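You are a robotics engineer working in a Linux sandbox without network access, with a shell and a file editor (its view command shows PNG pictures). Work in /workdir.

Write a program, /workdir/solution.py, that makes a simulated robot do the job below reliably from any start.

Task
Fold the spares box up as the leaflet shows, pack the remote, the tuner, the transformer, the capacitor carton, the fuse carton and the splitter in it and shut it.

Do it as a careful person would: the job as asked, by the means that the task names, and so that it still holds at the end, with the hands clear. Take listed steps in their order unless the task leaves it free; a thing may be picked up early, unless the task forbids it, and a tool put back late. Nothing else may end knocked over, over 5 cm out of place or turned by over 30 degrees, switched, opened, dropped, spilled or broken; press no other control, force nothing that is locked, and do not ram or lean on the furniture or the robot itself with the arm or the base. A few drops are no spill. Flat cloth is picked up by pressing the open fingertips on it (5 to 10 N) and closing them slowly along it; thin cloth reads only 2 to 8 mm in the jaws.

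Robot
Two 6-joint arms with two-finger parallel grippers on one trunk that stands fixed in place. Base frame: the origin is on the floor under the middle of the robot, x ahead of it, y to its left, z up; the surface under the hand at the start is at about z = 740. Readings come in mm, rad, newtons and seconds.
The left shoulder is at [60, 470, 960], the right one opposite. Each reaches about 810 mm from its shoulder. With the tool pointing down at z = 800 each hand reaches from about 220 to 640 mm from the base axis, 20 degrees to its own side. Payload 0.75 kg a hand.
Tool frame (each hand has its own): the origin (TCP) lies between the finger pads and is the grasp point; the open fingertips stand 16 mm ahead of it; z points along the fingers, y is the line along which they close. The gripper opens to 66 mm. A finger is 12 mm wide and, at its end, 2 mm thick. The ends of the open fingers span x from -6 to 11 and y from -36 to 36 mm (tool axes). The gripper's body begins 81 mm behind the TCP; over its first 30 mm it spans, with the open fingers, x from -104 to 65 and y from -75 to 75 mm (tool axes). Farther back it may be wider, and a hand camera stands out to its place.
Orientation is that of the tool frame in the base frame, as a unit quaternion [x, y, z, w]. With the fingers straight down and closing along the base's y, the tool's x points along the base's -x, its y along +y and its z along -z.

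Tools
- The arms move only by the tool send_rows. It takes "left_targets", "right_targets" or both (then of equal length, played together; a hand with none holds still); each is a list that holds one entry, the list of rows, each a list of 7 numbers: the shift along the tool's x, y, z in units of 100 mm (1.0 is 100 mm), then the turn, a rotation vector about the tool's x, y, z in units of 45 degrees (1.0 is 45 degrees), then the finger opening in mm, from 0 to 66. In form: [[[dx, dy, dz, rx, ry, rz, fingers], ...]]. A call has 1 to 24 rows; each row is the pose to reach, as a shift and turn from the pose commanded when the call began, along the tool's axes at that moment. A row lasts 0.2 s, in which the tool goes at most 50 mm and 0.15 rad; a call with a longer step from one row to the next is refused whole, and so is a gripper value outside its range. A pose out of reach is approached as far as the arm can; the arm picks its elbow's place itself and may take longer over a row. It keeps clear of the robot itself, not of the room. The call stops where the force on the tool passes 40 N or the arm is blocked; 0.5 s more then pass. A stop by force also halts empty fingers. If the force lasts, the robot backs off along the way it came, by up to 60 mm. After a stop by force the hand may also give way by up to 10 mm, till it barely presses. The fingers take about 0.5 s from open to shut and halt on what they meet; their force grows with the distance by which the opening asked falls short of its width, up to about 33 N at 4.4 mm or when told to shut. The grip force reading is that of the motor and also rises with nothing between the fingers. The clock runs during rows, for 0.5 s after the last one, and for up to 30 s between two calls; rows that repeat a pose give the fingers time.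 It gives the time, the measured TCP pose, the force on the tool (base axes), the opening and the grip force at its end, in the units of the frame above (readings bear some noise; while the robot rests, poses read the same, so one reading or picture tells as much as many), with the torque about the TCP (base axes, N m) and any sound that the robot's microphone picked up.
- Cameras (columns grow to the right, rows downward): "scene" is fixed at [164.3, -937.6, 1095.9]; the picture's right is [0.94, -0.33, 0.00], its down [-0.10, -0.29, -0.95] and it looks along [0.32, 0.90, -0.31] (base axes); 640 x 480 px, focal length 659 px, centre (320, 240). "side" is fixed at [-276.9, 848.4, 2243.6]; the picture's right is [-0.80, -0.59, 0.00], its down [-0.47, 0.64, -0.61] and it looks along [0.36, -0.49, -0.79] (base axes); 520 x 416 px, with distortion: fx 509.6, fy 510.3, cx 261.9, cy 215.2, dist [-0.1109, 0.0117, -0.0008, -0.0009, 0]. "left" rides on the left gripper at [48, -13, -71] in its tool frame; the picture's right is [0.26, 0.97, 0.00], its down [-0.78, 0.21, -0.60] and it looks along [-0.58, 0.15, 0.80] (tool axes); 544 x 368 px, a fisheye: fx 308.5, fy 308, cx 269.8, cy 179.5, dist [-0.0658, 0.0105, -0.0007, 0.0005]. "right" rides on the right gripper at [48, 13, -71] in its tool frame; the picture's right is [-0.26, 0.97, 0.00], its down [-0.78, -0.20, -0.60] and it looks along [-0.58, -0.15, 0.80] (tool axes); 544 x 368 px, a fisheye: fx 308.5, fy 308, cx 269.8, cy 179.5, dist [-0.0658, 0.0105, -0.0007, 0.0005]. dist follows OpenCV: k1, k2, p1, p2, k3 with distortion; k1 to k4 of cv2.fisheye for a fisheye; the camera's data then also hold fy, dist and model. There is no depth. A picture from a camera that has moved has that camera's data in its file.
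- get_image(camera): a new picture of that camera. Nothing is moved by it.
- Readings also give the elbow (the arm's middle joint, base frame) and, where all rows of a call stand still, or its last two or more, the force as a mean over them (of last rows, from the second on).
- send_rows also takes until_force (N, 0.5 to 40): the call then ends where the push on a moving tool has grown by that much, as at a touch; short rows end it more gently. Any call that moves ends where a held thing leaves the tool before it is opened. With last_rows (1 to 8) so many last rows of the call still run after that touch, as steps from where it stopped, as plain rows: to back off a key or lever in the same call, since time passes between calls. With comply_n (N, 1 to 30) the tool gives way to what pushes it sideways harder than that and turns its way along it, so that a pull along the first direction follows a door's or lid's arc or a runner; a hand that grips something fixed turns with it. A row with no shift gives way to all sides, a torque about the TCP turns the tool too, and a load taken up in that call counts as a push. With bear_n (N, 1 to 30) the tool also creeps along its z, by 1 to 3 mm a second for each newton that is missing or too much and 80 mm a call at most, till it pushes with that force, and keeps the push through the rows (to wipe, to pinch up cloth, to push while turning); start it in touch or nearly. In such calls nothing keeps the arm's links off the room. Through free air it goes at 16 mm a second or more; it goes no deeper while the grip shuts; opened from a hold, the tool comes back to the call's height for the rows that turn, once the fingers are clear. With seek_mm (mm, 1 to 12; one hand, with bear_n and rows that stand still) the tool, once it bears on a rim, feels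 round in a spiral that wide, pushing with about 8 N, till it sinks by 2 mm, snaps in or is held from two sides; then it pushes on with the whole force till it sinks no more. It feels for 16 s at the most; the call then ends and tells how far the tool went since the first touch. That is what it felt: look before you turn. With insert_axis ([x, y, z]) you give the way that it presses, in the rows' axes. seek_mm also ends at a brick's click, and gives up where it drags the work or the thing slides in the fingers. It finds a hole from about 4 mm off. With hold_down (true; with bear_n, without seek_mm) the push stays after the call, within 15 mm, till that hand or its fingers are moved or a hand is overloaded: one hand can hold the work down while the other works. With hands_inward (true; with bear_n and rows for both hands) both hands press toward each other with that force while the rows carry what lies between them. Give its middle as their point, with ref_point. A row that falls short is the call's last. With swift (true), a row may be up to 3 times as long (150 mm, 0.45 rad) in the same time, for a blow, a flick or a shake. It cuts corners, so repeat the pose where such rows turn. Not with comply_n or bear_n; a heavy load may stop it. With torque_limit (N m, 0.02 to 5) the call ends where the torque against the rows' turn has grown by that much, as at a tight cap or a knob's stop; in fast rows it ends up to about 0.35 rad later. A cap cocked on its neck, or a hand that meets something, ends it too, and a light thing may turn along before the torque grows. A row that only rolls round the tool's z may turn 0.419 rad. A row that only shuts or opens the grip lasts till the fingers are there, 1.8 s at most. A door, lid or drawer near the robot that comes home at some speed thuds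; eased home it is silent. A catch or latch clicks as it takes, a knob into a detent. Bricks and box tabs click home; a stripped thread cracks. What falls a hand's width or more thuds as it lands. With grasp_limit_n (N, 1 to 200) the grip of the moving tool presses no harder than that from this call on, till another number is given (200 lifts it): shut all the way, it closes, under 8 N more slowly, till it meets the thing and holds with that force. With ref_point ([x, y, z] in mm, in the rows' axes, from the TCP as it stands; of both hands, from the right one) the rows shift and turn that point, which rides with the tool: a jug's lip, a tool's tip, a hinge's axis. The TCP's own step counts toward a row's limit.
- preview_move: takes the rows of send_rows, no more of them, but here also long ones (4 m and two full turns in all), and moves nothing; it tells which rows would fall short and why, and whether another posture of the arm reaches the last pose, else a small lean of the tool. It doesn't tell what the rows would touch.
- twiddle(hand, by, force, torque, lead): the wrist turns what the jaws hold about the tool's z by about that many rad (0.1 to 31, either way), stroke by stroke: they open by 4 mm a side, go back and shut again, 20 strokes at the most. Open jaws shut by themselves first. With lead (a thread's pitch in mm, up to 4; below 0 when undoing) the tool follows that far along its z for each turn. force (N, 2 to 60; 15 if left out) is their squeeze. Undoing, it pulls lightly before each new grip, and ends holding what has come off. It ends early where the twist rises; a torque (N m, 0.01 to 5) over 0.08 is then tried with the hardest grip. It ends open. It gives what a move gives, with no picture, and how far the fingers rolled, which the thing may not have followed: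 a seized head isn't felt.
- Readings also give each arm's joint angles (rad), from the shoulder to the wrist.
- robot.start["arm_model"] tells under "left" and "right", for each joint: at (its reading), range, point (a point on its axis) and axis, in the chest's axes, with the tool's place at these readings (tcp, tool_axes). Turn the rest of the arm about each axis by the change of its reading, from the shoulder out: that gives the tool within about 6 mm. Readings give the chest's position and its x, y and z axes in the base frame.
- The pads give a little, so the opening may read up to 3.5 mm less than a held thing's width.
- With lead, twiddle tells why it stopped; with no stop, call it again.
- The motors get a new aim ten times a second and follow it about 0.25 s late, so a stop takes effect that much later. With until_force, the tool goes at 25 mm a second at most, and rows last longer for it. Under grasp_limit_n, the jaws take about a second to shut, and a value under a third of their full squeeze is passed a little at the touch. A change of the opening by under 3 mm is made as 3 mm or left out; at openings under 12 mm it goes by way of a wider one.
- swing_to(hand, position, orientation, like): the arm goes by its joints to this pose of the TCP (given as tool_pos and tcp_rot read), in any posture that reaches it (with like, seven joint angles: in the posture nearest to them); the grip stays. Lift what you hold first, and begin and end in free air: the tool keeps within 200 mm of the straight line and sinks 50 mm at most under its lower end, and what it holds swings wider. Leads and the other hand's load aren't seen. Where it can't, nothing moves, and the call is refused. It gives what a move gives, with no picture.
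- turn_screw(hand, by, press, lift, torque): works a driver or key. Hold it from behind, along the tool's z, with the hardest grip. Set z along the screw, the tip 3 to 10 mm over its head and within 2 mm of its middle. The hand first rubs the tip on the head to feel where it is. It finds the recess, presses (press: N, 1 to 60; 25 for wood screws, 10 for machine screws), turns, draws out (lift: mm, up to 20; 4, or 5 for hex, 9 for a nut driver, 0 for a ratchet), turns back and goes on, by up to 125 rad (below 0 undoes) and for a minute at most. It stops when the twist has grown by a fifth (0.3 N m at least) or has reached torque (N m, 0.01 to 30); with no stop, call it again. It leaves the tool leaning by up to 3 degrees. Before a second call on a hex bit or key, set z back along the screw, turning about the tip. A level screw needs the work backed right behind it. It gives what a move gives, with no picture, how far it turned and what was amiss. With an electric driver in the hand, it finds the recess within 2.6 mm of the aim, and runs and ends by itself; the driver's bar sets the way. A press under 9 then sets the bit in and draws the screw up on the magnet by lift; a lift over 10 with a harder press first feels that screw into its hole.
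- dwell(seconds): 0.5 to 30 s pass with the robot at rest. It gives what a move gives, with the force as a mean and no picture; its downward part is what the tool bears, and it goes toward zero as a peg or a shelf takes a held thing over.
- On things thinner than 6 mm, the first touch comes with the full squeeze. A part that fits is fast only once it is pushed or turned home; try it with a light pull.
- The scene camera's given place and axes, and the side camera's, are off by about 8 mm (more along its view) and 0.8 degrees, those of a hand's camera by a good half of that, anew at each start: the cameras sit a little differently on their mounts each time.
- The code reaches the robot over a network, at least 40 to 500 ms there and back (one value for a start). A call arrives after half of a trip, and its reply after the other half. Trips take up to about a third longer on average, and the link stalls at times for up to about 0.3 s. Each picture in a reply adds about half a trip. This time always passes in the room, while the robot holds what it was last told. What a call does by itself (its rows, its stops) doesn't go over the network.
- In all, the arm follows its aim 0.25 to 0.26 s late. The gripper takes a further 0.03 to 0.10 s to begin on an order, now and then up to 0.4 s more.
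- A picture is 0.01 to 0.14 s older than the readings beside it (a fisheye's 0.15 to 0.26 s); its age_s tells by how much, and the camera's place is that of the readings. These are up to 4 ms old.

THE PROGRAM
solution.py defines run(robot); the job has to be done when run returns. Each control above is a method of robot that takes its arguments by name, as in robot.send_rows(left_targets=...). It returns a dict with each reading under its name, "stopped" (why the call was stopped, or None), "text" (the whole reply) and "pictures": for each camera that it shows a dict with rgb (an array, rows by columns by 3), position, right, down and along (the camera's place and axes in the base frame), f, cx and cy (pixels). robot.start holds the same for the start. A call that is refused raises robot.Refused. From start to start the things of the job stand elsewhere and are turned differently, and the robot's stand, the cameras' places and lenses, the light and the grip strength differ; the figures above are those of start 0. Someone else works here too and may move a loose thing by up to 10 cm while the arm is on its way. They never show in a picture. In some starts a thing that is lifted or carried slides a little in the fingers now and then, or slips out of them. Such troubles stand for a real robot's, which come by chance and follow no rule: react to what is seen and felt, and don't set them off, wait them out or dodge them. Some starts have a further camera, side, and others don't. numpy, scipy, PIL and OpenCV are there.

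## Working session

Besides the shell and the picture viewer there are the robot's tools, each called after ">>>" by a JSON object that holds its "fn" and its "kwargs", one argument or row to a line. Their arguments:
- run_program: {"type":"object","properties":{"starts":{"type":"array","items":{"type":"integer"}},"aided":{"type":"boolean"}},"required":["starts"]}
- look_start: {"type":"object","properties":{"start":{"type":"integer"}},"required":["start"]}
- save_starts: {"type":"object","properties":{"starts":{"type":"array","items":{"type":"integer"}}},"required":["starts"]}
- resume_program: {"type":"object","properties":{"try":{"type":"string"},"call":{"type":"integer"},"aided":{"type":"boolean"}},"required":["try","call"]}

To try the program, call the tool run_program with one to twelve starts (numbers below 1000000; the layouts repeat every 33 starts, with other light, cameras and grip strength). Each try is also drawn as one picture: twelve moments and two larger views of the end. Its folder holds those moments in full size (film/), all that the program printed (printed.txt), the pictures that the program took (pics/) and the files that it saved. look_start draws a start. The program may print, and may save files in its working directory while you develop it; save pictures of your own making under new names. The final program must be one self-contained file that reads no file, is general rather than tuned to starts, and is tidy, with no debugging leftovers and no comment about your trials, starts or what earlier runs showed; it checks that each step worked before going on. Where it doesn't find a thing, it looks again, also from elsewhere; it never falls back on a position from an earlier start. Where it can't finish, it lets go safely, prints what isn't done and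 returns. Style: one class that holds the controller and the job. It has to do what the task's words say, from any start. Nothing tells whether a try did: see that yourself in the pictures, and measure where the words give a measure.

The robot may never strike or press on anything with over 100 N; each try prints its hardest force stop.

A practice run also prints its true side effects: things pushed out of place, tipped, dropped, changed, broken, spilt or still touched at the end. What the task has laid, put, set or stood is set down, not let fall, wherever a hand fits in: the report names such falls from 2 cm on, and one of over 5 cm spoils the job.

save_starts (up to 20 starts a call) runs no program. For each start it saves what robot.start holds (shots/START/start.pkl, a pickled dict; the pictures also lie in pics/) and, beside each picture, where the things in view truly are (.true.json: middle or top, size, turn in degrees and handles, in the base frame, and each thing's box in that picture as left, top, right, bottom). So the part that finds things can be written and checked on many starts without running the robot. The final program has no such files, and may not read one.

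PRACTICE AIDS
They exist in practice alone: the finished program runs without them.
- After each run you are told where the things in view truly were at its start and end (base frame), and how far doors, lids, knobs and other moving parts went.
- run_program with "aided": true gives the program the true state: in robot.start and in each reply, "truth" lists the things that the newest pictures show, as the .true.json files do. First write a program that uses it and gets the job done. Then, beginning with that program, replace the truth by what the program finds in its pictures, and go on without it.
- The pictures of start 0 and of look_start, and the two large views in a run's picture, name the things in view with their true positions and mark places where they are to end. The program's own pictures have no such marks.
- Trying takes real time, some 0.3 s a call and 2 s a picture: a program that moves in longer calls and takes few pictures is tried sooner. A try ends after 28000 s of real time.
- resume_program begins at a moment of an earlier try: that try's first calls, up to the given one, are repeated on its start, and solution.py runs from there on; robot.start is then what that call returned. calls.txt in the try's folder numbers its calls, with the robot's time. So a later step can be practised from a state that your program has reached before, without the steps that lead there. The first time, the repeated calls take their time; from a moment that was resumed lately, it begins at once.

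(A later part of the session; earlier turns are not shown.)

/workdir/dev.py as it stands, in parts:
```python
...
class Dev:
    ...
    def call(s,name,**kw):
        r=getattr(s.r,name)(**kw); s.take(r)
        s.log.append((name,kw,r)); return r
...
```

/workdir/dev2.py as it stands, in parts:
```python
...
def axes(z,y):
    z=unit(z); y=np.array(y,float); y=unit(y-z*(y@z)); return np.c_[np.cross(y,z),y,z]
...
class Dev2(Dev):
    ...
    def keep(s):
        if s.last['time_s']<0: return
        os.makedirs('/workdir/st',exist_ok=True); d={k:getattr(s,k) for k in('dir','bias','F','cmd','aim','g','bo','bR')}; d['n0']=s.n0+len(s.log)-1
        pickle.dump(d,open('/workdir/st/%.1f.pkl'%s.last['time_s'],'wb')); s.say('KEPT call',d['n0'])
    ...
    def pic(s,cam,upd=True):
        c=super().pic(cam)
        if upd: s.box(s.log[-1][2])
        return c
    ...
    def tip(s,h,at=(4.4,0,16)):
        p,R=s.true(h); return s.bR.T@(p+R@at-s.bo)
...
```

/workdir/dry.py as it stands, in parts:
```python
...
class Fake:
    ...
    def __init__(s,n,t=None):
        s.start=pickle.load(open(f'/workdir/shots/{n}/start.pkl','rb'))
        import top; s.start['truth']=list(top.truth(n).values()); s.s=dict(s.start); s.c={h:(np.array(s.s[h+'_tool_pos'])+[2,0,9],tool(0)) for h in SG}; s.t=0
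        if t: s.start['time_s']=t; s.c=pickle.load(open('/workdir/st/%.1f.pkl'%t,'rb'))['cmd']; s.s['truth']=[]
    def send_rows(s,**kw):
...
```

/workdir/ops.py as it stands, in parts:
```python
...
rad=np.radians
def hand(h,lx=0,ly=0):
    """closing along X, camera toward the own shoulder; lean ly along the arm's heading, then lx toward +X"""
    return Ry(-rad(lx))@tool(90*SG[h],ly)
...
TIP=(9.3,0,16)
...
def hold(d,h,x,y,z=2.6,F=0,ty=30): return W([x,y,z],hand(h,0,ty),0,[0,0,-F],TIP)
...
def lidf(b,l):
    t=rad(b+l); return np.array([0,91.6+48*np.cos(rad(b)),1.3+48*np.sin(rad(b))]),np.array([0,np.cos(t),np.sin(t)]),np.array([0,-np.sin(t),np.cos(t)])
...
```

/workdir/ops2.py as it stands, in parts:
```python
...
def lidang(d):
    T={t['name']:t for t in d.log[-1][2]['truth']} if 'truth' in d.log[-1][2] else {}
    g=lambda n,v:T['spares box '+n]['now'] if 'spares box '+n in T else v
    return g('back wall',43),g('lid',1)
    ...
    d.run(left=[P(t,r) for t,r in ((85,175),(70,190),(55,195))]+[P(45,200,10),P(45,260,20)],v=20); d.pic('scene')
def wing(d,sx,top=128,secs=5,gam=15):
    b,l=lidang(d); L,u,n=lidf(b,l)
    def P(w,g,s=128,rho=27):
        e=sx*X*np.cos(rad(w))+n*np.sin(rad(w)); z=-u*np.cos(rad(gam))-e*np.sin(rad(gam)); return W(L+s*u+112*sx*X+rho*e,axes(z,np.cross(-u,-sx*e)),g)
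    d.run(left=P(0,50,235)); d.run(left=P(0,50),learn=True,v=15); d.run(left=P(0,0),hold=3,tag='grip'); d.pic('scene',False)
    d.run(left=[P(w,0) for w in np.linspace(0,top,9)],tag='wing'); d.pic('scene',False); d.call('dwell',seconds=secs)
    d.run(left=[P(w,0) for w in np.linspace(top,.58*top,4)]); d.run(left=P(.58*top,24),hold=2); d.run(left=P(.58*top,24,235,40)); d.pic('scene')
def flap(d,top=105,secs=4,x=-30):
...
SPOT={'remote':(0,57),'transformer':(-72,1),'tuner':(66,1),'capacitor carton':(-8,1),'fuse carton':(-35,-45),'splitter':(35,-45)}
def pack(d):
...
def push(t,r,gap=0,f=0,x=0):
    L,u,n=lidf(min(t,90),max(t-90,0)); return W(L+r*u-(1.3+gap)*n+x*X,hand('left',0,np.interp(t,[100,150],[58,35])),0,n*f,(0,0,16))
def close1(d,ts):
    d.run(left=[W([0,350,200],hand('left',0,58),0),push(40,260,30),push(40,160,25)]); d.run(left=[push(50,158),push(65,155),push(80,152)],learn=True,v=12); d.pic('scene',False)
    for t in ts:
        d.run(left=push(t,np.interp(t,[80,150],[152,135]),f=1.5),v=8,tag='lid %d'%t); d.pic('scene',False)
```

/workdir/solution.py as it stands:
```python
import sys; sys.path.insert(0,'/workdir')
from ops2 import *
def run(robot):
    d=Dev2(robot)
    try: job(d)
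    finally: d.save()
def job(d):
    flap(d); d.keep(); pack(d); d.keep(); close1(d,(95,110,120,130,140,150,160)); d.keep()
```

```bash
cd /workdir && cat > lf <<'E'
#!/bin/bash
W=${W:-200} ./lg $2 | grep -E "pic|KEPT|stop|reach|heard|${1:-XXXX}" | sed -E 's/ (iW|Wt|fW|ls|rs|rbe|lbe|lfe|rfe)=[0-9.]+//g; s/pic scene//'
E
chmod +x lf; ./lf 'grip|flap|put|lid '; ls runs/037_start0/pics/*.png | tail -9 | tr '\n' ' '; python3 - <<'E'
import cv2,glob,numpy as np
fs=sorted(glob.glob('/workdir/runs/037_start0/pics/*scene.png'))
fs=[f for f in fs if '/000_' not in f]
sel=[fs[1],fs[3],fs[-6],fs[-5],fs[-3],fs[-1]]
ims=[cv2.resize(cv2.imread(f)[110:330,130:430],None,fx=1.5,fy=1.5,interpolation=cv2.INTER_CUBIC) for f in sel]
cv2.imwrite('/workdir/v/m.png',np.vstack([np.hstack(ims[:3]),np.hstack(ims[3:])]))
E
```

```text
207 grip l at [-29.7 269.9 153.7] err [0.3 -0.1 -0.5] F [-0.5 0.8 0.7] g 1.9 
5  box=[396, -51, 742.0],-4,0 lf=1.3 llw=74.4 rlw=73.5
209 flap l at [-31.2 245.1 154.1] err [-1.2 -2.6 1.2] F [-3.4 3.7 0.5] g 1.9 
7  box=[401, -46, 744.0],-3,1 lf=104.0 l=1.4 llw=74.4 rlw=73.5
12  box=[402, -48, 741.0],-3,0 lf=60.1 llw=74.3 rlw=73.5
KEPT call 215
219 grip remote l at [-30.9 448.8 4.9] err [0.7 -0.2 -0.1] F [0.2 0. 10.2] g 41.0 
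222 put l at [-0.6 56.3 8.9] err [-0.6 -0.7 1.3] F [-1.3 0.9 2.8] g 41.0 
227 grip transformer l at [171.6 437.6 1.4] err [-0.8 1. -3.6] F [2.5 0.2 5.6] g 31.3 
230 put l at [-71.8 2.8 6.5] err [0.2 1.8 -1.1] F [-4.1 7.6 4.7] g 31.3 
236 grip tuner r at [31.4 -377.2 3.6] err [-1.4 -0.4 -1.4] F [-0.6 0.3 1.9] g 36.7 
238 put r at [62.9 0.6 7.4] err [-3.1 -0.4 -0.2] F [-1.9 -2. 1.9] g 36.7 
243 grip capacitor carton r at [59.4 -280. 2.6] err [1.7 -0.6 -2.4] F [3.8 0.1 1.8] g 34.3 
245 put r at [-14. 3.8 7.5] err [-6. 2.8 -0.1] F [-0.5 -0.2 0.7] g 34.3 
250 grip splitter r at [-59.9 -273.8 4.2] err [0.8 -0.2 -0.8] F [1.2 1. 7.3] g 24.8 
252 put r at [35.1 -46.3 8.7] err [0.1 -1.3 1.1] F [-0.5 -1. 1.4] g 24.8 
257 grip fuse carton r at [172.6 -403.7 3.3] err [-1.6 -2.2 -1.7] F [-0.3 0.4 1.6] g 28.9 
259 put r at [-37.1 -44.3 8.5] err [-2.1 0.7 0.9] F [-0.2 0.2 3. ] g 28.9 
60  box=[401, -52, 741.0],-3,0 lf=60.0 llw=74.3 rlw=73.5
KEPT call 263
63  box=[401, -52, 741.0],-3,0 lf=60.0 l=4.0 rlw=73.5 llw=74.3 bW=76.3
267 lid 95 l at [-3.2 77.6 196.8] err [-3.2 -2.3 -0.4] F [-4.6 2.7 0.1] g 0.0 
65  box=[401, -52, 741.0],-3,0 lf=60.0 l=6.0 llw=74.3 rlw=73.5 bW=89.7
269 lid 110 l at [-1.2 42. 187.9] err [-1.2 -1.3 2.1] F [-2.9 3.7 1.3] g 0.0 
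67  box=[401, -52, 741.0],-3,0 lf=60.0 l=18.9 llw=74.3 rlw=73.5 bW=90.5
271 lid 120 l at [-0.7 20.9 176. ] err [-0.7 -0.7 2.8] F [-2.6 4.3 1.4] g 0.0 
69  box=[401, -52, 741.0],-3,0 lf=60.0 l=28.3 llw=74.3 rlw=73.5 bW=90.5
273 lid 130 l at [-0.6 0.8 161.2] err [-0.6 -1.9 3.9] F [-2.4 3.9 2.2] g 0.0 
71  box=[401, -52, 741.0],-3,0 lf=60.0 l=38.4 llw=74.3 rlw=73.5 bW=90.5
275 lid 140 l at [3.7 -14.5 154.4] err [3.7 -1.6 15.8] F [-4.2 7.1 7.9] g 0.0 
73  box=[406, -61, 741.0],-5,0 lf=60.0 l=41.8 llw=73.8 rlw=71.0 bW=90.6
277 lid 150 l at [9.6 -29.3 149.3] err [9.6 -4.6 31.4] F [-5.6 10.8 15.7] g 0.0 
75  box=[410, -79, 741.0],-6,0 l=42.0 lf=59.9 llw=73.1 rlw=70.7 bW=90.7
279 lid 160 l at [14.3 -42.2 142.6] err [14.3 -7.4 45.9] F [-4. 11.4 20.4] g 0.0 
77  box=[413, -98, 741.0],-6,0 l=42.1 lf=59.7 llw=72.7 rlw=70.8 bW=90.7
KEPT call 280
runs/037_start0/pics/316_scene.png runs/037_start0/pics/319_scene.png runs/037_start0/pics/321_scene.png runs/037_start0/pics/323_scene.png runs/037_start0/pics/325_scene.png runs/037_start0/pics/327_scene.png runs/037_start0/pics/329_scene.png runs/037_start0/pics/331_scene.png runs/037_start0/pics/333_scene.png 
```

View /workdir/v/m.png

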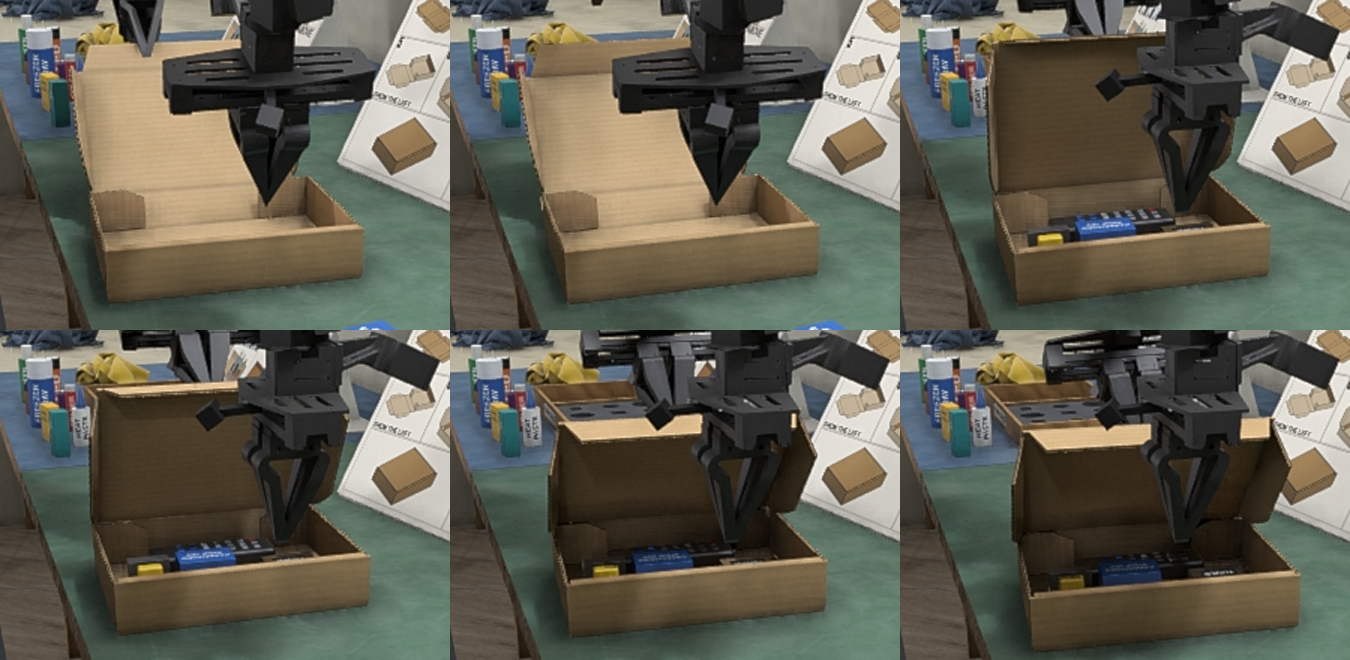

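```bash
cd /workdir
ls st | tr '\n' ' '; python3 - <<'E'
s=open('/workdir/ops2.py').read()
s+='''
def wing2(d,sx,top=148,secs=5,gam=22):
    b,l=lidang(d); L,u,n=lidf(b,l); a=-sx*X; R=axes(-u*np.cos(rad(gam))+a*np.sin(rad(gam)),np.cross(-u,-X) if False else n)
    if R[0,0]>0: R=R@Rz(np.pi)
    lead=9.3 if R[:,0]@a>0 else -.5
    def P(x,lo,hi,s=122,f=0): return W(L+s*u+112*sx*X+x*a+(lo+hi)/2*n,R,hi-lo,f*a,(lead,0,16))
    G=1.3+40*np.sin(rad(top))
    d.run(left=P(-35,-14,30,235)); d.run(left=P(-30,-14,30),learn=True,v=15)
    d.run(left=[P(-8,-12,29),P(5,-10,28,f=2),P(16,-6,26,f=3),P(25,-2,G+2,f=3)],v=5,hold=2,tag='sweep'); d.pic('scene',False)
    d.run(left=P(40,-1.3,G,f=3),v=4,hold=2,tag='sweep'); d.pic('scene',False); d.call('dwell',seconds=secs)
    d.run(left=[P(30,-8,32),P(10,-10,34),P(-25,-12,34),P(-35,-12,34,235)],v=12); d.pic('scene')
def tuck(d):
    RR=hand('right',0,50)
    def Q(y,z,f=0): return W([0,y,z],RR,0,[0,f,0],(0,0,16))
    d.run(right=[W(d.tip('right'),RR,0),Q(-130,90)]); d.run(right=Q(-115,72),learn=True)
    d.run(left=push(160,135,f=2),right=Q(-100,72),v=8); d.pic('scene',False)
    d.run(right=Q(-82,72,2),v=4,tag='tuck'); d.pic('scene',False)
    d.run(left=push(168,135,f=2),right=Q(-80,58,2),v=4,tag='tuck'); d.pic('scene',False)
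    d.run(left=push(172,135,f=3),right=Q(-80,55,2),v=4,tag='tuck'); d.pic('scene',False)
'''
open('/workdir/ops2.py','w').write(s)
s=open('/workdir/solution.py').read()
s=s[:s.index('def job')]+"def job(d):\n    wing2(d,1); wing2(d,-1); d.keep(); flap(d); d.keep(); pack(d); d.keep(); close1(d,(110,125,135,145,155)); d.keep()\n"
open('/workdir/solution.py','w').write(s)
E
python3 - <<'E'
import os
for f in os.listdir('/workdir/st'):
    if float(f[:-4])>417: os.remove('/workdir/st/'+f)
E
python3 dry.py 0 416.7 2>&1 | tail -4; grep -c SING /tmp/log.txt
```

```text
10.6.pkl 129.7.pkl 230.9.pkl 263.7.pkl 287.3.pkl 292.5.pkl 30.6.pkl 303.9.pkl 328.8.pkl 357.8.pkl 416.7.pkl 443.8.pkl 49.4.pkl 567.2.pkl 594.5.pkl   File "/workdir/dev2.py", line 51, in inv
    if (q<LO).any() or (q>HI).any(): raise ValueError('limit %s %s %s'%(h,p,q.round(2).tolist()))
                                     ^^^^^^^^^^^^^^^^^^^^^^^^^^^^^^^^^^^^^^^^^^^^^^^^^^^^^^^^^^^^
ValueError: limit left [573.4 283.2 854.8] [0.03, 1.29, 0.41, 1.07, 1.91, -0.77]
0
```

```bash
cd /workdir && sed -i 's/wing2(d,1); wing2/wing2(d,1,gam=9); wing2/' solution.py && python3 dry.py 0 416.7 2>&1 | tail -3; grep -c SING /tmp/log.txt
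```

```text
    if (q<LO).any() or (q>HI).any(): raise ValueError('limit %s %s %s'%(h,p,q.round(2).tolist()))
                                     ^^^^^^^^^^^^^^^^^^^^^^^^^^^^^^^^^^^^^^^^^^^^^^^^^^^^^^^^^^^^
ValueError: limit left [577.8 302.8 816.4] [-0.05, 1.29, 0.67, 1.23, 1.78, -0.77]
0
```

```bash
cd /workdir && sed -i "s/s.s\['truth'\]=\[\]/s.s['truth']=s.start['truth']=[]/" dry.py && python3 dry.py 0 416.7 2>&1 | tail -3; grep -c SING /tmp/log.txt
```

```text
dry ok, s: 244.00000000000003
0
```

>>> {"fn": "resume_program", "kwargs": {
  "try": "runs/036_start0",
  "call": 203,
  "aided": true
}}

```text
start 0: the program ran to its end; ended at 637 s after 91 calls; force stops 0; side effects: spares box lid is still touched; picture: runs/038_start0/film.png
truly, at the start (base frame, mm): spares box middle [394.0, -49.0, 741.0], turned -6.0 degrees; remote middle [394.0, 402.0, 749.0], turned -175.0 degrees; spares box inside top [394.0, -47.0, 743.0], turned -6.0 degrees; tuner middle [415.0, -426.0, 748.0], turned -163.0 degrees; transformer middle [597.0, 379.0, 756.0], turned -124.0 degrees; capacitor carton middle [445.0, -330.0, 755.0], turned 98.0 degrees; fuse carton middle [555.0, -458.0, 751.0], turned -68.0 degrees; splitter middle [327.0, -318.0, 750.0], turned 14.0 degrees; spares box inner wall middle [376.0, -218.0, 741.0], turned to 0.0 degrees (shut 90.0, open 0.0); spares box wall top middle [379.0, -191.0, 741.0], turned to -0.0 degrees (shut 90.0, open 0.0); spares box back wall middle [406.0, 66.0, 741.0], turned to -0.0 degrees (shut 90.0, open 0.0); spares box left back ear middle [266.0, 80.0, 741.0], turned to 0.0 degrees (shut 90.0, open 0.0); spares box front wall middle [382.0, -164.0, 741.0], turned to -0.0 degrees (shut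 90.0, open 0.0); reflector screen middle [470.0, -563.0, 785.0], turned -90.0 degrees; spares box left side middle [254.0, -34.0, 741.0], turned to 0.0 degrees (shut 90.0, open 0.0); spares box right front ear middle [522.0, -180.0, 741.0], turned to -0.0 degrees (shut 90.0, open 0.0)
truly, at the end (base frame, mm): spares box middle [416.0, -90.0, 741.0], turned -11.0 degrees; remote middle [428.0, -30.0, 752.0], turned -101.0 degrees; spares box inside top [417.0, -89.0, 743.0], turned -11.0 degrees; tuner middle [483.0, -100.0, 751.0], turned 169.0 degrees; transformer middle [342.0, -68.0, 759.0], turned 168.0 degrees; capacitor carton middle [401.0, -80.0, 758.0], turned 168.0 degrees; fuse carton middle [370.0, -127.0, 754.0], turned -10.0 degrees; splitter middle [446.0, -142.0, 753.0], turned -11.0 degrees; spares box lid middle [423.0, -59.0, 853.0], turned to 42.1 degrees (shut 90.0, open 0.0); spares box lid flap middle [407.0, -135.0, 912.0], turned to 60.2 degrees (shut 90.0, open 0.0); spares box wall top middle [399.0, -177.0, 790.0], turned to 80.9 degrees (shut 90.0, open 0.0); spares box right lid wing middle [534.0, -97.0, 843.0], turned to 75.2 degrees (shut 90.0, open 0.0); spares box left lid wing middle [305.0, -51.0, 843.0], turned to 73.0 degrees (shut 90.0, open 0.0); spares box front wall middle [398.0, -180.0, 766.0], turned to 89.5 degrees (shut 90.0, open 0.0); spares box inner wall middle [400.0, -174.0, 767.0], turned to 98.2 degrees (shut 90.0, open 0.0); spares box back wall middle [434.0, -1.0, 766.0], turned to 90.7 degrees (shut 90.0, open 0.0)
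truly, parts that move: spares box inner wall turns from 90 (shut) to 0 (open) degrees: 0 at the start, 0 to 98.3 on the way, 98.2 at the end; spares box wall top turns from 90 (shut) to 0 (open) degrees: -0 at the start, -0 to 80.9 on the way, 80.9 at the end; spares box back wall turns from 90 (shut) to 0 (open) degrees: -0 at the start, -0 to 90.7 on the way, 90.7 at the end; spares box left back ear turns from 90 (shut) to 0 (open) degrees: 0 at the start, 0 to 89.9 on the way, 89.4 at the end; spares box front wall turns from 90 (shut) to 0 (open) degrees: -0 at the start, -0 to 89.5 on the way, 89.5 at the end; spares box left side turns from 90 (shut) to 0 (open) degrees: 0 at the start, 0 to 88.7 on the way, 88.7 at the end; spares box right front ear turns from 90 (shut) to 0 (open) degrees: -0 at the start, -0 to -0 on the way, -0 at the end; spares box right side turns from 90 (shut) to 0 (open) degrees: 89.7 at the start, 89.7 to 89.7 on the way, 89.7 at the end
```

```bash
cd /workdir && ./lf 'sweep' | head -24; cat > crop.py <<'E'
import cv2,glob,numpy as np,sys
run=sorted(glob.glob('/workdir/runs/%s*'%('' if sys.argv[1]=='last' else sys.argv[1])))[-1]
fs=[f for f in sorted(glob.glob(run+'/pics/*%s.png'%(sys.argv[4] if len(sys.argv)>4 else 'scene'))) if '/000_' not in f]
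x0,y0,x1,y1=eval(sys.argv[3]); sel=[fs[i] for i in eval(sys.argv[2])]; k=440/(x1-x0)
ims=[cv2.resize(cv2.imread(f)[y0:y1,x0:x1],None,fx=k,fy=k,interpolation=cv2.INTER_CUBIC) for f in sel]
while len(ims)%3: ims.append(ims[0]*0)
cv2.imwrite('/workdir/v/m.png',np.vstack([np.hstack(ims[i:i+3]) for i in range(0,len(ims),3)]))
E
python3 crop.py last '0,1,2,3,4,5' '130,60,400,260'
```

```text
206 sweep l at [91.1 218.2 121.2] err [4.1 4.8 1. ] F [9.1 0. -0.9] g 26.7 
4  box=[397, -44, 741.0],-3,0 rlw=122.3 lf=-1.3
208 sweep l at [77.5 220.9 120.7] err [5.5 7. 0.9] F [8.5 -0. -0.3] g 24.0 
6  box=[395, -43, 741.0],-1,0 rlw=133.9 lf=-1.3
9  box=[394, -43, 741.0],-1,0 bW=39.8
215 sweep l at [-90.4 211.4 119.5] err [-3.4 -2.1 -0.8] F [-6.8 1.6 0.6] g 26.5 
13  box=[402, -46, 741.0],-5,0 llw=80.6 bW=49.4
217 sweep l at [-73.7 212.3 120.6] err [-1.7 -1.6 0.8] F [-7.3 4.3 3.9] g 23.5 
15  box=[406, -49, 741.0],-8,0 llw=77.7 bW=49.3
18  box=[407, -49, 741.0],-9,0 bW=39.1
KEPT call 221
23  box=[400, -57, 742.0],-9,0 lf=1.2 llw=74.4 rlw=79.3 bW=38.7
25  box=[407, -49, 743.0],-8,1 lf=104.6 l=1.3 llw=74.4 rlw=79.3 bW=36.7
30  box=[408, -53, 741.0],-8,0 lf=60.5 llw=74.4 rlw=79.3
KEPT call 233
78  box=[407, -57, 741.0],-8,0 lf=60.4 l=-1.2 llw=74.3 rlw=79.3
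KEPT call 281
81  box=[407, -57, 741.0],-8,0 lf=60.4 l=3.9 rlw=79.3 llw=74.3 bW=76.0
83  box=[407, -57, 741.0],-8,0 lf=60.4 l=18.8 rlw=79.3 llw=74.3 bW=90.5
85  box=[407, -57, 741.0],-8,0 lf=60.4 l=33.2 rlw=79.3 llw=74.3 bW=90.5
87  box=[408, -59, 741.0],-8,0 lf=60.3 l=41.5 rlw=78.9 llw=74.1 bW=90.5
89  box=[414, -73, 741.0],-12,0 lf=60.3 l=41.9 rlw=75.9 llw=73.4 bW=90.7
91  box=[416, -90, 741.0],-11,0 l=42.1 lf=60.2 rlw=75.2 llw=73.0 bW=90.7
KEPT call 294
```

View /workdir/v/m.png

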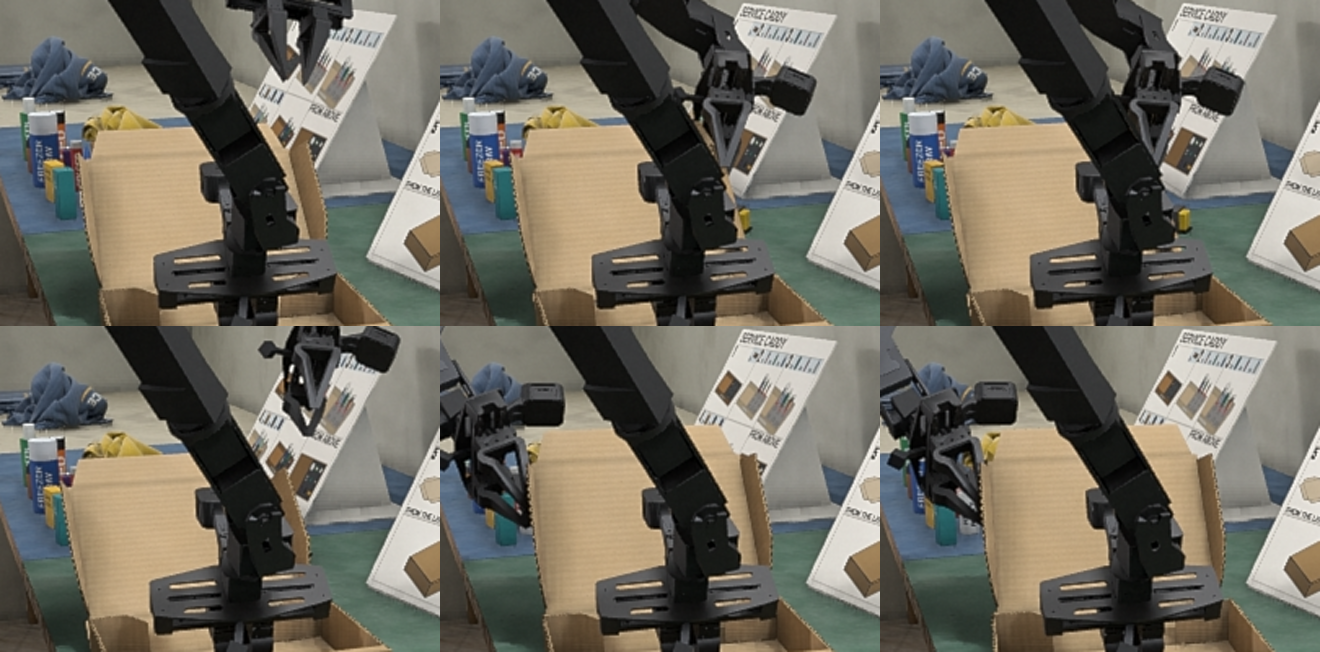

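```bash
cd /workdir
python3 - <<'E'
import os
for f in os.listdir('/workdir/st'):
    if float(f[:-4])>358: os.remove('/workdir/st/'+f)
s=open('/workdir/ops2.py').read()
s=s.replace("def wing(d,sx,top=128,secs=5,gam=15):","def wing(d,sx,top=150,secs=6,gam=28):").replace("def P(w,g,s=128,rho=27):","def P(w,g,s=136,rho=27):")
s=s.replace("d.run(left=P(0,50,235)); d.run(left=P(0,50),learn=True,v=15)","d.run(left=P(0,50,225)); d.run(left=P(0,50),learn=True,v=15)")
open('/workdir/ops2.py','w').write(s)
s=open('/workdir/solution.py').read()
s=s[:s.index('def job')]+"def job(d):\n    wing(d,-1); wing(d,1,gam=23); d.keep(); flap(d); d.keep()\n"
open('/workdir/solution.py','w').write(s)
E
python3 dry.py 0 357.8 2>&1 | tail -3; grep -c SING /tmp/log.txt
```

```text
    if q is None: raise ValueError('reach %s %s'%(h,p))
                  ^^^^^^^^^^^^^^^^^^^^^^^^^^^^^^^^^^^^^
ValueError: reach left [573.7 235.8 939.4]
5
```

```bash
cd /workdir && python3 - <<'E'
s=open('/workdir/solution.py').read()
s=s[:s.index('def job')]+"""def job(d):
    d.bo=np.array([355,-15,740.]); d.run(right=hold(d,'right',0,-10,F=8),v=6); d.run(right=hold(d,'right',0,-10,F=20),v=6); d.pic('scene')
    wing(d,-1); wing(d,1); d.keep(); flap(d); d.keep()
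"""
open('/workdir/solution.py','w').write(s)
E
python3 dry.py 0 357.8 2>&1 | tail -3; grep -c SING /tmp/log.txt; grep -B1 -A1 SING /tmp/log.txt | cut -c1-100 | head
```

```text
dry ok, s: 105.39999999999998
5
7 pic scene 
SINGULAR left [0.89, -0.29, 2.81, 2.95, 0.18, -1.62]
SINGULAR left [0.91, -0.3, 2.77, 2.98, 0.07, -1.54]
SINGULAR left [0.92, -0.3, 2.73, 0.51, -0.0, 1.04]
SINGULAR left [0.93, -0.3, 2.68, 0.07, 0.09, 1.58]
SINGULAR left [0.92, -0.29, 2.63, 0.09, 0.18, 1.66]
187 wing l at [-88.9 216.4 137.6] err [ 1.6  2.8 -2.2] F [ 0.2  0.3 -0.2] g 65.9 
```

```bash
cd /workdir && python3 - <<'E'
s=open('/workdir/solution.py').read()
s=s[:s.index('def job')]+"""def job(d):
    wing(d,-1,gam=20)
    d.bo=np.array([355,-15,740.]); d.run(right=hold(d,'right',0,-10,F=8),v=6); d.run(right=hold(d,'right',0,-10,F=20),v=6); d.pic('scene')
    wing(d,1); d.keep(); flap(d); d.keep()
"""
open('/workdir/solution.py','w').write(s)
E
python3 dry.py 0 357.8 2>&1 | tail -3; grep -c SING /tmp/log.txt; grep -B1 -A1 SING /tmp/log.txt | cut -c1-100 | head
```

```text
dry ok, s: 105.39999999999998
0
```

>>> {"fn": "resume_program", "kwargs": {
  "try": "runs/036_start0",
  "call": 179,
  "aided": true
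}}

```text
start 0: the program ran to its end; ended at 452 s after 39 calls; force stops 0; side effects: none; picture: runs/039_start0/film.png
truly, at the start (base frame, mm): spares box middle [394.0, -49.0, 741.0], turned -6.0 degrees; remote middle [394.0, 402.0, 749.0], turned -175.0 degrees; spares box inside top [394.0, -47.0, 743.0], turned -6.0 degrees; tuner middle [415.0, -426.0, 748.0], turned -163.0 degrees; transformer middle [597.0, 379.0, 756.0], turned -124.0 degrees; capacitor carton middle [445.0, -330.0, 755.0], turned 98.0 degrees; fuse carton middle [555.0, -458.0, 751.0], turned -68.0 degrees; splitter middle [327.0, -318.0, 750.0], turned 14.0 degrees; spares box inner wall middle [376.0, -218.0, 741.0], turned to 0.0 degrees (shut 90.0, open 0.0); spares box wall top middle [379.0, -191.0, 741.0], turned to -0.0 degrees (shut 90.0, open 0.0); spares box back wall middle [406.0, 66.0, 741.0], turned to -0.0 degrees (shut 90.0, open 0.0); spares box left back ear middle [266.0, 80.0, 741.0], turned to 0.0 degrees (shut 90.0, open 0.0); spares box front wall middle [382.0, -164.0, 741.0], turned to -0.0 degrees (shut 90.0, open 0.0); reflector screen middle [470.0, -563.0, 785.0], turned -90.0 degrees; spares box left side middle [254.0, -34.0, 741.0], turned to 0.0 degrees (shut 90.0, open 0.0); spares box right front ear middle [522.0, -180.0, 741.0], turned to -0.0 degrees (shut 90.0, open 0.0)
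truly, at the end (base frame, mm): spares box middle [359.0, -21.0, 741.0], turned -4.0 degrees; remote middle [394.0, 402.0, 749.0], turned -175.0 degrees; spares box inside top [359.0, -19.0, 743.0], turned -4.0 degrees; tuner middle [415.0, -426.0, 748.0], turned -163.0 degrees; transformer middle [597.0, 379.0, 756.0], turned -124.0 degrees; capacitor carton middle [445.0, -330.0, 755.0], turned 98.0 degrees; fuse carton middle [555.0, -458.0, 751.0], turned -68.0 degrees; splitter middle [327.0, -318.0, 750.0], turned 14.0 degrees; spares box lid flap middle [377.0, 239.0, 899.0], turned to 60.2 degrees (shut 90.0, open 0.0); spares box wall top middle [353.0, -109.0, 790.0], turned to 80.8 degrees (shut 90.0, open 0.0); spares box front wall middle [353.0, -113.0, 766.0], turned to 89.5 degrees (shut 90.0, open 0.0); spares box inner wall middle [353.0, -106.0, 767.0], turned to 98.2 degrees (shut 90.0, open 0.0); spares box lid middle [373.0, 175.0, 826.0], turned to -0.4 degrees (shut 90.0, open 0.0); spares box left lid wing middle [259.0, 174.0, 842.0], turned to 85.4 degrees (shut 90.0, open 0.0); spares box left front ear middle [265.0, -103.0, 766.0], turned to 89.6 degrees (shut 90.0, open 0.0); spares box right lid wing middle [485.0, 158.0, 842.0], turned to 86.3 degrees (shut 90.0, open 0.0)
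truly, parts that move: spares box inner wall turns from 90 (shut) to 0 (open) degrees: 0 at the start, 0 to 98.3 on the way, 98.2 at the end; spares box wall top turns from 90 (shut) to 0 (open) degrees: -0 at the start, -0 to 80.8 on the way, 80.8 at the end; spares box back wall turns from 90 (shut) to 0 (open) degrees: -0 at the start, -0 to 90.5 on the way, 39.4 at the end; spares box left back ear turns from 90 (shut) to 0 (open) degrees: 0 at the start, 0 to 89.9 on the way, 89.8 at the end; spares box front wall turns from 90 (shut) to 0 (open) degrees: -0 at the start, -0 to 89.5 on the way, 89.5 at the end; spares box left side turns from 90 (shut) to 0 (open) degrees: 0 at the start, 0 to 88.7 on the way, 88.7 at the end; spares box right front ear turns from 90 (shut) to 0 (open) degrees: -0 at the start, -0 to -0 on the way, -0 at the end; spares box left front ear turns from 90 (shut) to 0 (open) degrees: 89.9 at the start, 89.6 to 89.9 on the way, 89.6 at the end
```

```bash
cd /workdir && ./lf 'grip|wing' | head -16; python3 - <<'E'
s=open('/workdir/ops2.py').read()
s=s[:s.index('def tuck')]+'''
RT=hand('right',0,55); LEAD=(-.5,0,16)
def onflap(al,p,f=0,gap=0,rho=27):
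    L,u,n=lidf(90,90-al); e=u*np.cos(rad(p))+n*np.sin(rad(p)); m=-u*np.sin(rad(p))+n*np.cos(rad(p))
    return W(L+172.9*u+rho*e-(1.3+gap)*m,RT,0,m*f,LEAD)
def back(y=93,z=38,f=0): return W([0,y,z],hand('left',0,35),0,[0,-f,0],LEAD)
def tuck(d):
    d.run(right=[W([0,-190,130],RT,0),onflap(30,60,0,25)]); d.run(right=onflap(30,60,0,8),learn=True,v=6); d.run(right=onflap(28,68,2),v=5,tag='engage'); d.pic('scene',False)
    d.run(left=[push(150,135,25),back(70,130),back(120,70),back(110)],v=20); d.run(left=back(f=1),v=5,learn=True,tag='back'); d.pic('scene')
    for al,p,f in ((24,80,4),(20,92,6),(17,102,8),(13,102,8),(9,99,8),(6,96,7)):
        d.run(right=onflap(al,p,f),left=back(f=f),v=4,hold=2,tag='tuck %d'%al); d.pic('scene',False)
    d.run(right=onflap(7,90,0,15),left=back(f=3),v=5); d.pic('scene',False)
    top=lambda z,f=0:W([0,-65,z],hand('right',0,35),0,[0,0,-f],TIP)
    d.run(right=[W([0,-110,100],RT,0),top(90)]); d.run(right=top(50.6,8),v=4,hold=3,tag='press'); d.pic('scene',False)
    d.run(right=top(100),v=6); d.pic('scene',False); d.run(left=[back(110),back(130,120)],v=8); d.pic('scene',False); d.call('dwell',seconds=15); d.pic('scene')
'''
open('/workdir/ops2.py','w').write(s)
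s=open('/workdir/solution.py').read()
s=s[:s.index('def job')]+"def job(d):\n    pack(d); d.keep(); close1(d,(110,125,135,150)); d.keep(); tuck(d)\n"
open('/workdir/solution.py','w').write(s)
E
ls st | tr '\n' ' '; ./lg | tail -1
```

```text
182 grip l at [-138. 228.7 123. ] err [1. -1.1 0.2] F [-2.8 3.8 4. ] g 1.9 
4  box=[399, -48, 741.0],-5,0 bW=39.6
184 wing l at [-87.5 219.8 135.1] err [3. 0.6 0.5] F [-1.9 3.2 1.3] g 2.2 
185 wing l at [-86.4 221.8 133.1] err [2.2 1. 0.1] F [-1.5 2.9 0.5] g 2.4 
7  box=[399, -48, 741.0],-5,0 llw=144.3 lf=-18.0 l=-3.0
12  box=[400, -48, 741.0],-5,0 bW=40.8
15  box=[363, -19, 741.0],-6,0 lf=-7.2 bW=39.1
197 grip l at [139.8 230.4 112.7] err [0.8 -2.5 -6.5] F [-0.1 -1.1 0. ] g 1.9 
19  box=[363, -19, 741.0],-6,0 bW=40.1
199 wing l at [88.3 217.8 131. ] err [-4. -3.5 -1.9] F [2.6 -3.7 -1.9] g 1.9 
200 wing l at [84.9 223.4 123.8] err [-3.7 -0.8 -5.7] F [5.5 -4.3 -3.5] g 2.4 
22  box=[361, -18, 741.0],-5,0 rlw=145.5 lf=-25.1 l=-1.4
27  box=[360, -18, 741.0],-5,0 bW=40.1
KEPT call 206
210 grip l at [-31.8 269.7 153. ] err [-1.8 0.5 -2.1] F [0. 1.9 2.1] g 1.9 
32  box=[354, -26, 741.0],-5,0 lf=1.3 llw=85.4 rlw=86.4
10.6.pkl 129.7.pkl 230.9.pkl 263.7.pkl 287.3.pkl 292.5.pkl 30.6.pkl 303.9.pkl 328.8.pkl 357.8.pkl 423.8.pkl 451.4.pkl 49.4.pkl KEPT call 218
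```

```bash
cd /workdir && python3 dry.py 0 451.4 2>&1 | tail -3; grep -c SING /tmp/log.txt; grep -A1 SING /tmp/log.txt | cut -c1-100 | head
```

```text
dry ok, s: 239.79999999999998
0
```

>>> {"fn": "resume_program", "kwargs": {
  "try": "runs/039_start0",
  "call": 218,
  "aided": true
}}

```text
start 0: the program ran to its end; ended at 662 s after 89 calls; force stops 0; side effects: none; picture: runs/040_start0/film.png
truly, at the start (base frame, mm): spares box middle [394.0, -49.0, 741.0], turned -6.0 degrees; remote middle [394.0, 402.0, 749.0], turned -175.0 degrees; spares box inside top [394.0, -47.0, 743.0], turned -6.0 degrees; tuner middle [415.0, -426.0, 748.0], turned -163.0 degrees; transformer middle [597.0, 379.0, 756.0], turned -124.0 degrees; capacitor carton middle [445.0, -330.0, 755.0], turned 98.0 degrees; fuse carton middle [555.0, -458.0, 751.0], turned -68.0 degrees; splitter middle [327.0, -318.0, 750.0], turned 14.0 degrees; spares box inner wall middle [376.0, -218.0, 741.0], turned to 0.0 degrees (shut 90.0, open 0.0); spares box wall top middle [379.0, -191.0, 741.0], turned to -0.0 degrees (shut 90.0, open 0.0); spares box back wall middle [406.0, 66.0, 741.0], turned to -0.0 degrees (shut 90.0, open 0.0); spares box left back ear middle [266.0, 80.0, 741.0], turned to 0.0 degrees (shut 90.0, open 0.0); spares box front wall middle [382.0, -164.0, 741.0], turned to -0.0 degrees (shut 90.0, open 0.0); reflector screen middle [470.0, -563.0, 785.0], turned -90.0 degrees; spares box left side middle [254.0, -34.0, 741.0], turned to 0.0 degrees (shut 90.0, open 0.0); spares box right front ear middle [522.0, -180.0, 741.0], turned to -0.0 degrees (shut 90.0, open 0.0)
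truly, at the end (base frame, mm): spares box middle [356.0, -74.0, 741.0], turned -6.0 degrees; remote middle [367.0, -12.0, 752.0], turned -95.0 degrees; spares box inside top [356.0, -73.0, 743.0], turned -6.0 degrees; tuner middle [422.0, -79.0, 751.0], turned 175.0 degrees; transformer middle [281.0, -57.0, 759.0], turned 173.0 degrees; capacitor carton middle [339.0, -66.0, 758.0], turned 173.0 degrees; fuse carton middle [309.0, -116.0, 754.0], turned -4.0 degrees; splitter middle [388.0, -126.0, 753.0], turned -6.0 degrees; spares box lid middle [371.0, 62.0, 863.0], turned to 32.8 degrees (shut 90.0, open 0.0); spares box wall top middle [346.0, -162.0, 790.0], turned to 80.8 degrees (shut 90.0, open 0.0); spares box lid flap middle [371.0, 61.0, 960.0], turned to 60.3 degrees (shut 90.0, open 0.0); spares box inner wall middle [347.0, -158.0, 767.0], turned to 98.2 degrees (shut 90.0, open 0.0); spares box front wall middle [346.0, -165.0, 766.0], turned to 89.5 degrees (shut 90.0, open 0.0); spares box left lid wing middle [256.0, 57.0, 869.0], turned to 85.5 degrees (shut 90.0, open 0.0); spares box right lid wing middle [482.0, 32.0, 869.0], turned to 86.4 degrees (shut 90.0, open 0.0); spares box back wall middle [368.0, 33.0, 759.0], turned to 48.1 degrees (shut 90.0, open 0.0)
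truly, parts that move: spares box inner wall turns from 90 (shut) to 0 (open) degrees: 0 at the start, 0 to 98.3 on the way, 98.2 at the end; spares box wall top turns from 90 (shut) to 0 (open) degrees: -0 at the start, -0 to 80.8 on the way, 80.8 at the end; spares box back wall turns from 90 (shut) to 0 (open) degrees: -0 at the start, -0 to 90.5 on the way, 48.1 at the end; spares box left back ear turns from 90 (shut) to 0 (open) degrees: 0 at the start, 0 to 90 on the way, 89.8 at the end; spares box front wall turns from 90 (shut) to 0 (open) degrees: -0 at the start, -0 to 89.5 on the way, 89.5 at the end; spares box left side turns from 90 (shut) to 0 (open) degrees: 0 at the start, 0 to 88.8 on the way, 88.7 at the end; spares box right front ear turns from 90 (shut) to 0 (open) degrees: -0 at the start, -0 to -0 on the way, -0 at the end; spares box lid flap turns from 90 (shut) to 0 (open) degrees: 1.4 at the start, -25.1 to 104.5 on the way, 60.3 at the end
```

```bash
cd /workdir && ./lf 'lid |engage|back|tuck|press' | sed -E 's/ g 0.0//' | cut -c1-150; python3 crop.py last '4,5,6,7,9,11' '110,90,400,330'
```

```text
48  box=[359, -25, 741.0],-4,0 lf=60.1 llw=85.4 rlw=86.3
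KEPT call 266
51  box=[359, -25, 741.0],-4,0 lf=60.1 l=4.0 llw=85.4 rlw=86.3 bW=76.6
270 lid 110 l at [0.8 43. 187.4] err [0.8 -0.3 1.6] F [-3.8 3.5 0.8] 
53  box=[359, -25, 741.0],-4,0 lf=60.1 l=18.6 rlw=86.3 llw=85.4 bW=90.5
272 lid 125 l at [1.3 10.7 168.7] err [1.3 -1. 3.1] F [-2.5 2.8 1.5] 
55  box=[359, -25, 741.0],-4,0 lf=60.1 l=33.3 rlw=86.3 llw=85.4 bW=90.5
274 lid 135 l at [1.3 -7.7 153. ] err [1.3 -2.2 4.7] F [-2.4 3.9 1.5] 
57  box=[359, -25, 741.0],-4,0 lf=60.1 l=43.0 rlw=86.3 llw=85.4 bW=90.5
276 lid 150 l at [-0.1 -27.5 121.1] err [-0.1 -2.9 3.2] F [-1.1 4.1 2. ] 
59  box=[359, -25, 741.0],-4,0 l=58.5 lf=60.0 rlw=87.5 llw=86.6 bW=90.5
KEPT call 277
280 engage r at [0.7 -82.8 113.5] err [0.7 -0.2 -0.6] F [-1.2 -2.7 1.3] 
63  box=[359, -25, 741.0],-4,0 lf=71.2 l=59.3 rlw=87.5 llw=86.6 bW=90.5
283 back l at [0.6 91.3 40.7] err [0.6 -1.7 2.7] F [-2.9 2.9 1.7] 
66  box=[359, -25, 741.0],-4,0 bW=90.5 lf=72.0 l=59.2
285 tuck 24 l at [-1.4 87.8 38.7] err [-1.4 -5.2 0.7] F [-1.2 2. 1.1] 
285 tuck 24 r at [-4.1 -80.3 96.1] err [-4.1 2.3 -1.9] F [-0.5 -0.4 0.4] 
68  box=[357, -43, 741.0],-6,0 bW=70.0 l=34.6 llw=85.5
287 tuck 20 l at [-3.2 86.3 38.6] err [-3.2 -6.7 0.6] F [-1.6 3.6 -0.4] 
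287 tuck 20 r at [-5.4 -76.3 83.4] err [-5.4 4.1 0.2] F [-0.8 -1.7 3. ] 
70  box=[357, -45, 741.0],-6,0 bW=70.0 l=34.5 llw=85.5
289 tuck 17 l at [-5.6 81.6 39.5] err [-5.6 -11.4 1.5] F [-0.6 2. -0.1] 
289 tuck 17 r at [-6.5 -68.7 76.6] err [-6.5 8.7 3.6] F [-1.3 -1. 1.1] 
72  box=[357, -49, 741.0],-6,0 bW=69.8 l=34.4 llw=85.5
291 tuck 13 l at [-5.6 81.6 39.5] err [-5.6 -11.4 1.5] F [-1. 2.4 -1.1] 
291 tuck 13 r at [-5.6 -69.4 65.3] err [-5.6 9.3 4. ] F [-1.8 -1. 1.4] 
74  box=[357, -50, 741.0],-6,0 bW=69.8 l=34.4
293 tuck 9 l at [-5.1 81.4 39.8] err [-5.1 -11.6 1.8] F [-1. 2.1 0.6] 
293 tuck 9 r at [-5. -70.1 55. ] err [-5. 10.4 5.6] F [-0.4 0.7 1.9] 
76  box=[357, -50, 741.0],-6,0 bW=69.8 l=34.4
295 tuck 6 l at [-5.1 81.4 39.8] err [-5.1 -11.6 1.8] F [-0.5 1.6 0. ] 
295 tuck 6 r at [-4.3 -70.5 50.3] err [-4.3 11.2 9.9] F [-2.4 -2.4 7.6] 
78  box=[357, -50, 741.0],-6,0 bW=69.8 l=34.4
80  box=[356, -74, 741.0],-6,0 bW=57.0 l=34.5
300 press r at [-6.5 -71.8 40.5] err [-6.5 -6.8 -10.1] F [0.4 0.4 1.9] 
83  box=[356, -74, 741.0],-6,0 bW=56.8 l=34.5
85  box=[356, -74, 741.0],-6,0 bW=56.8 l=34.5 llw=85.5
87  box=[356, -74, 741.0],-6,0 l=32.8 lf=60.3 llw=85.5 bW=48.1 rlw=86.4
89  box=[356, -74, 741.0],-6,0 l=32.8 lf=60.3 llw=85.5 rlw=86.4 bW=48.1
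```

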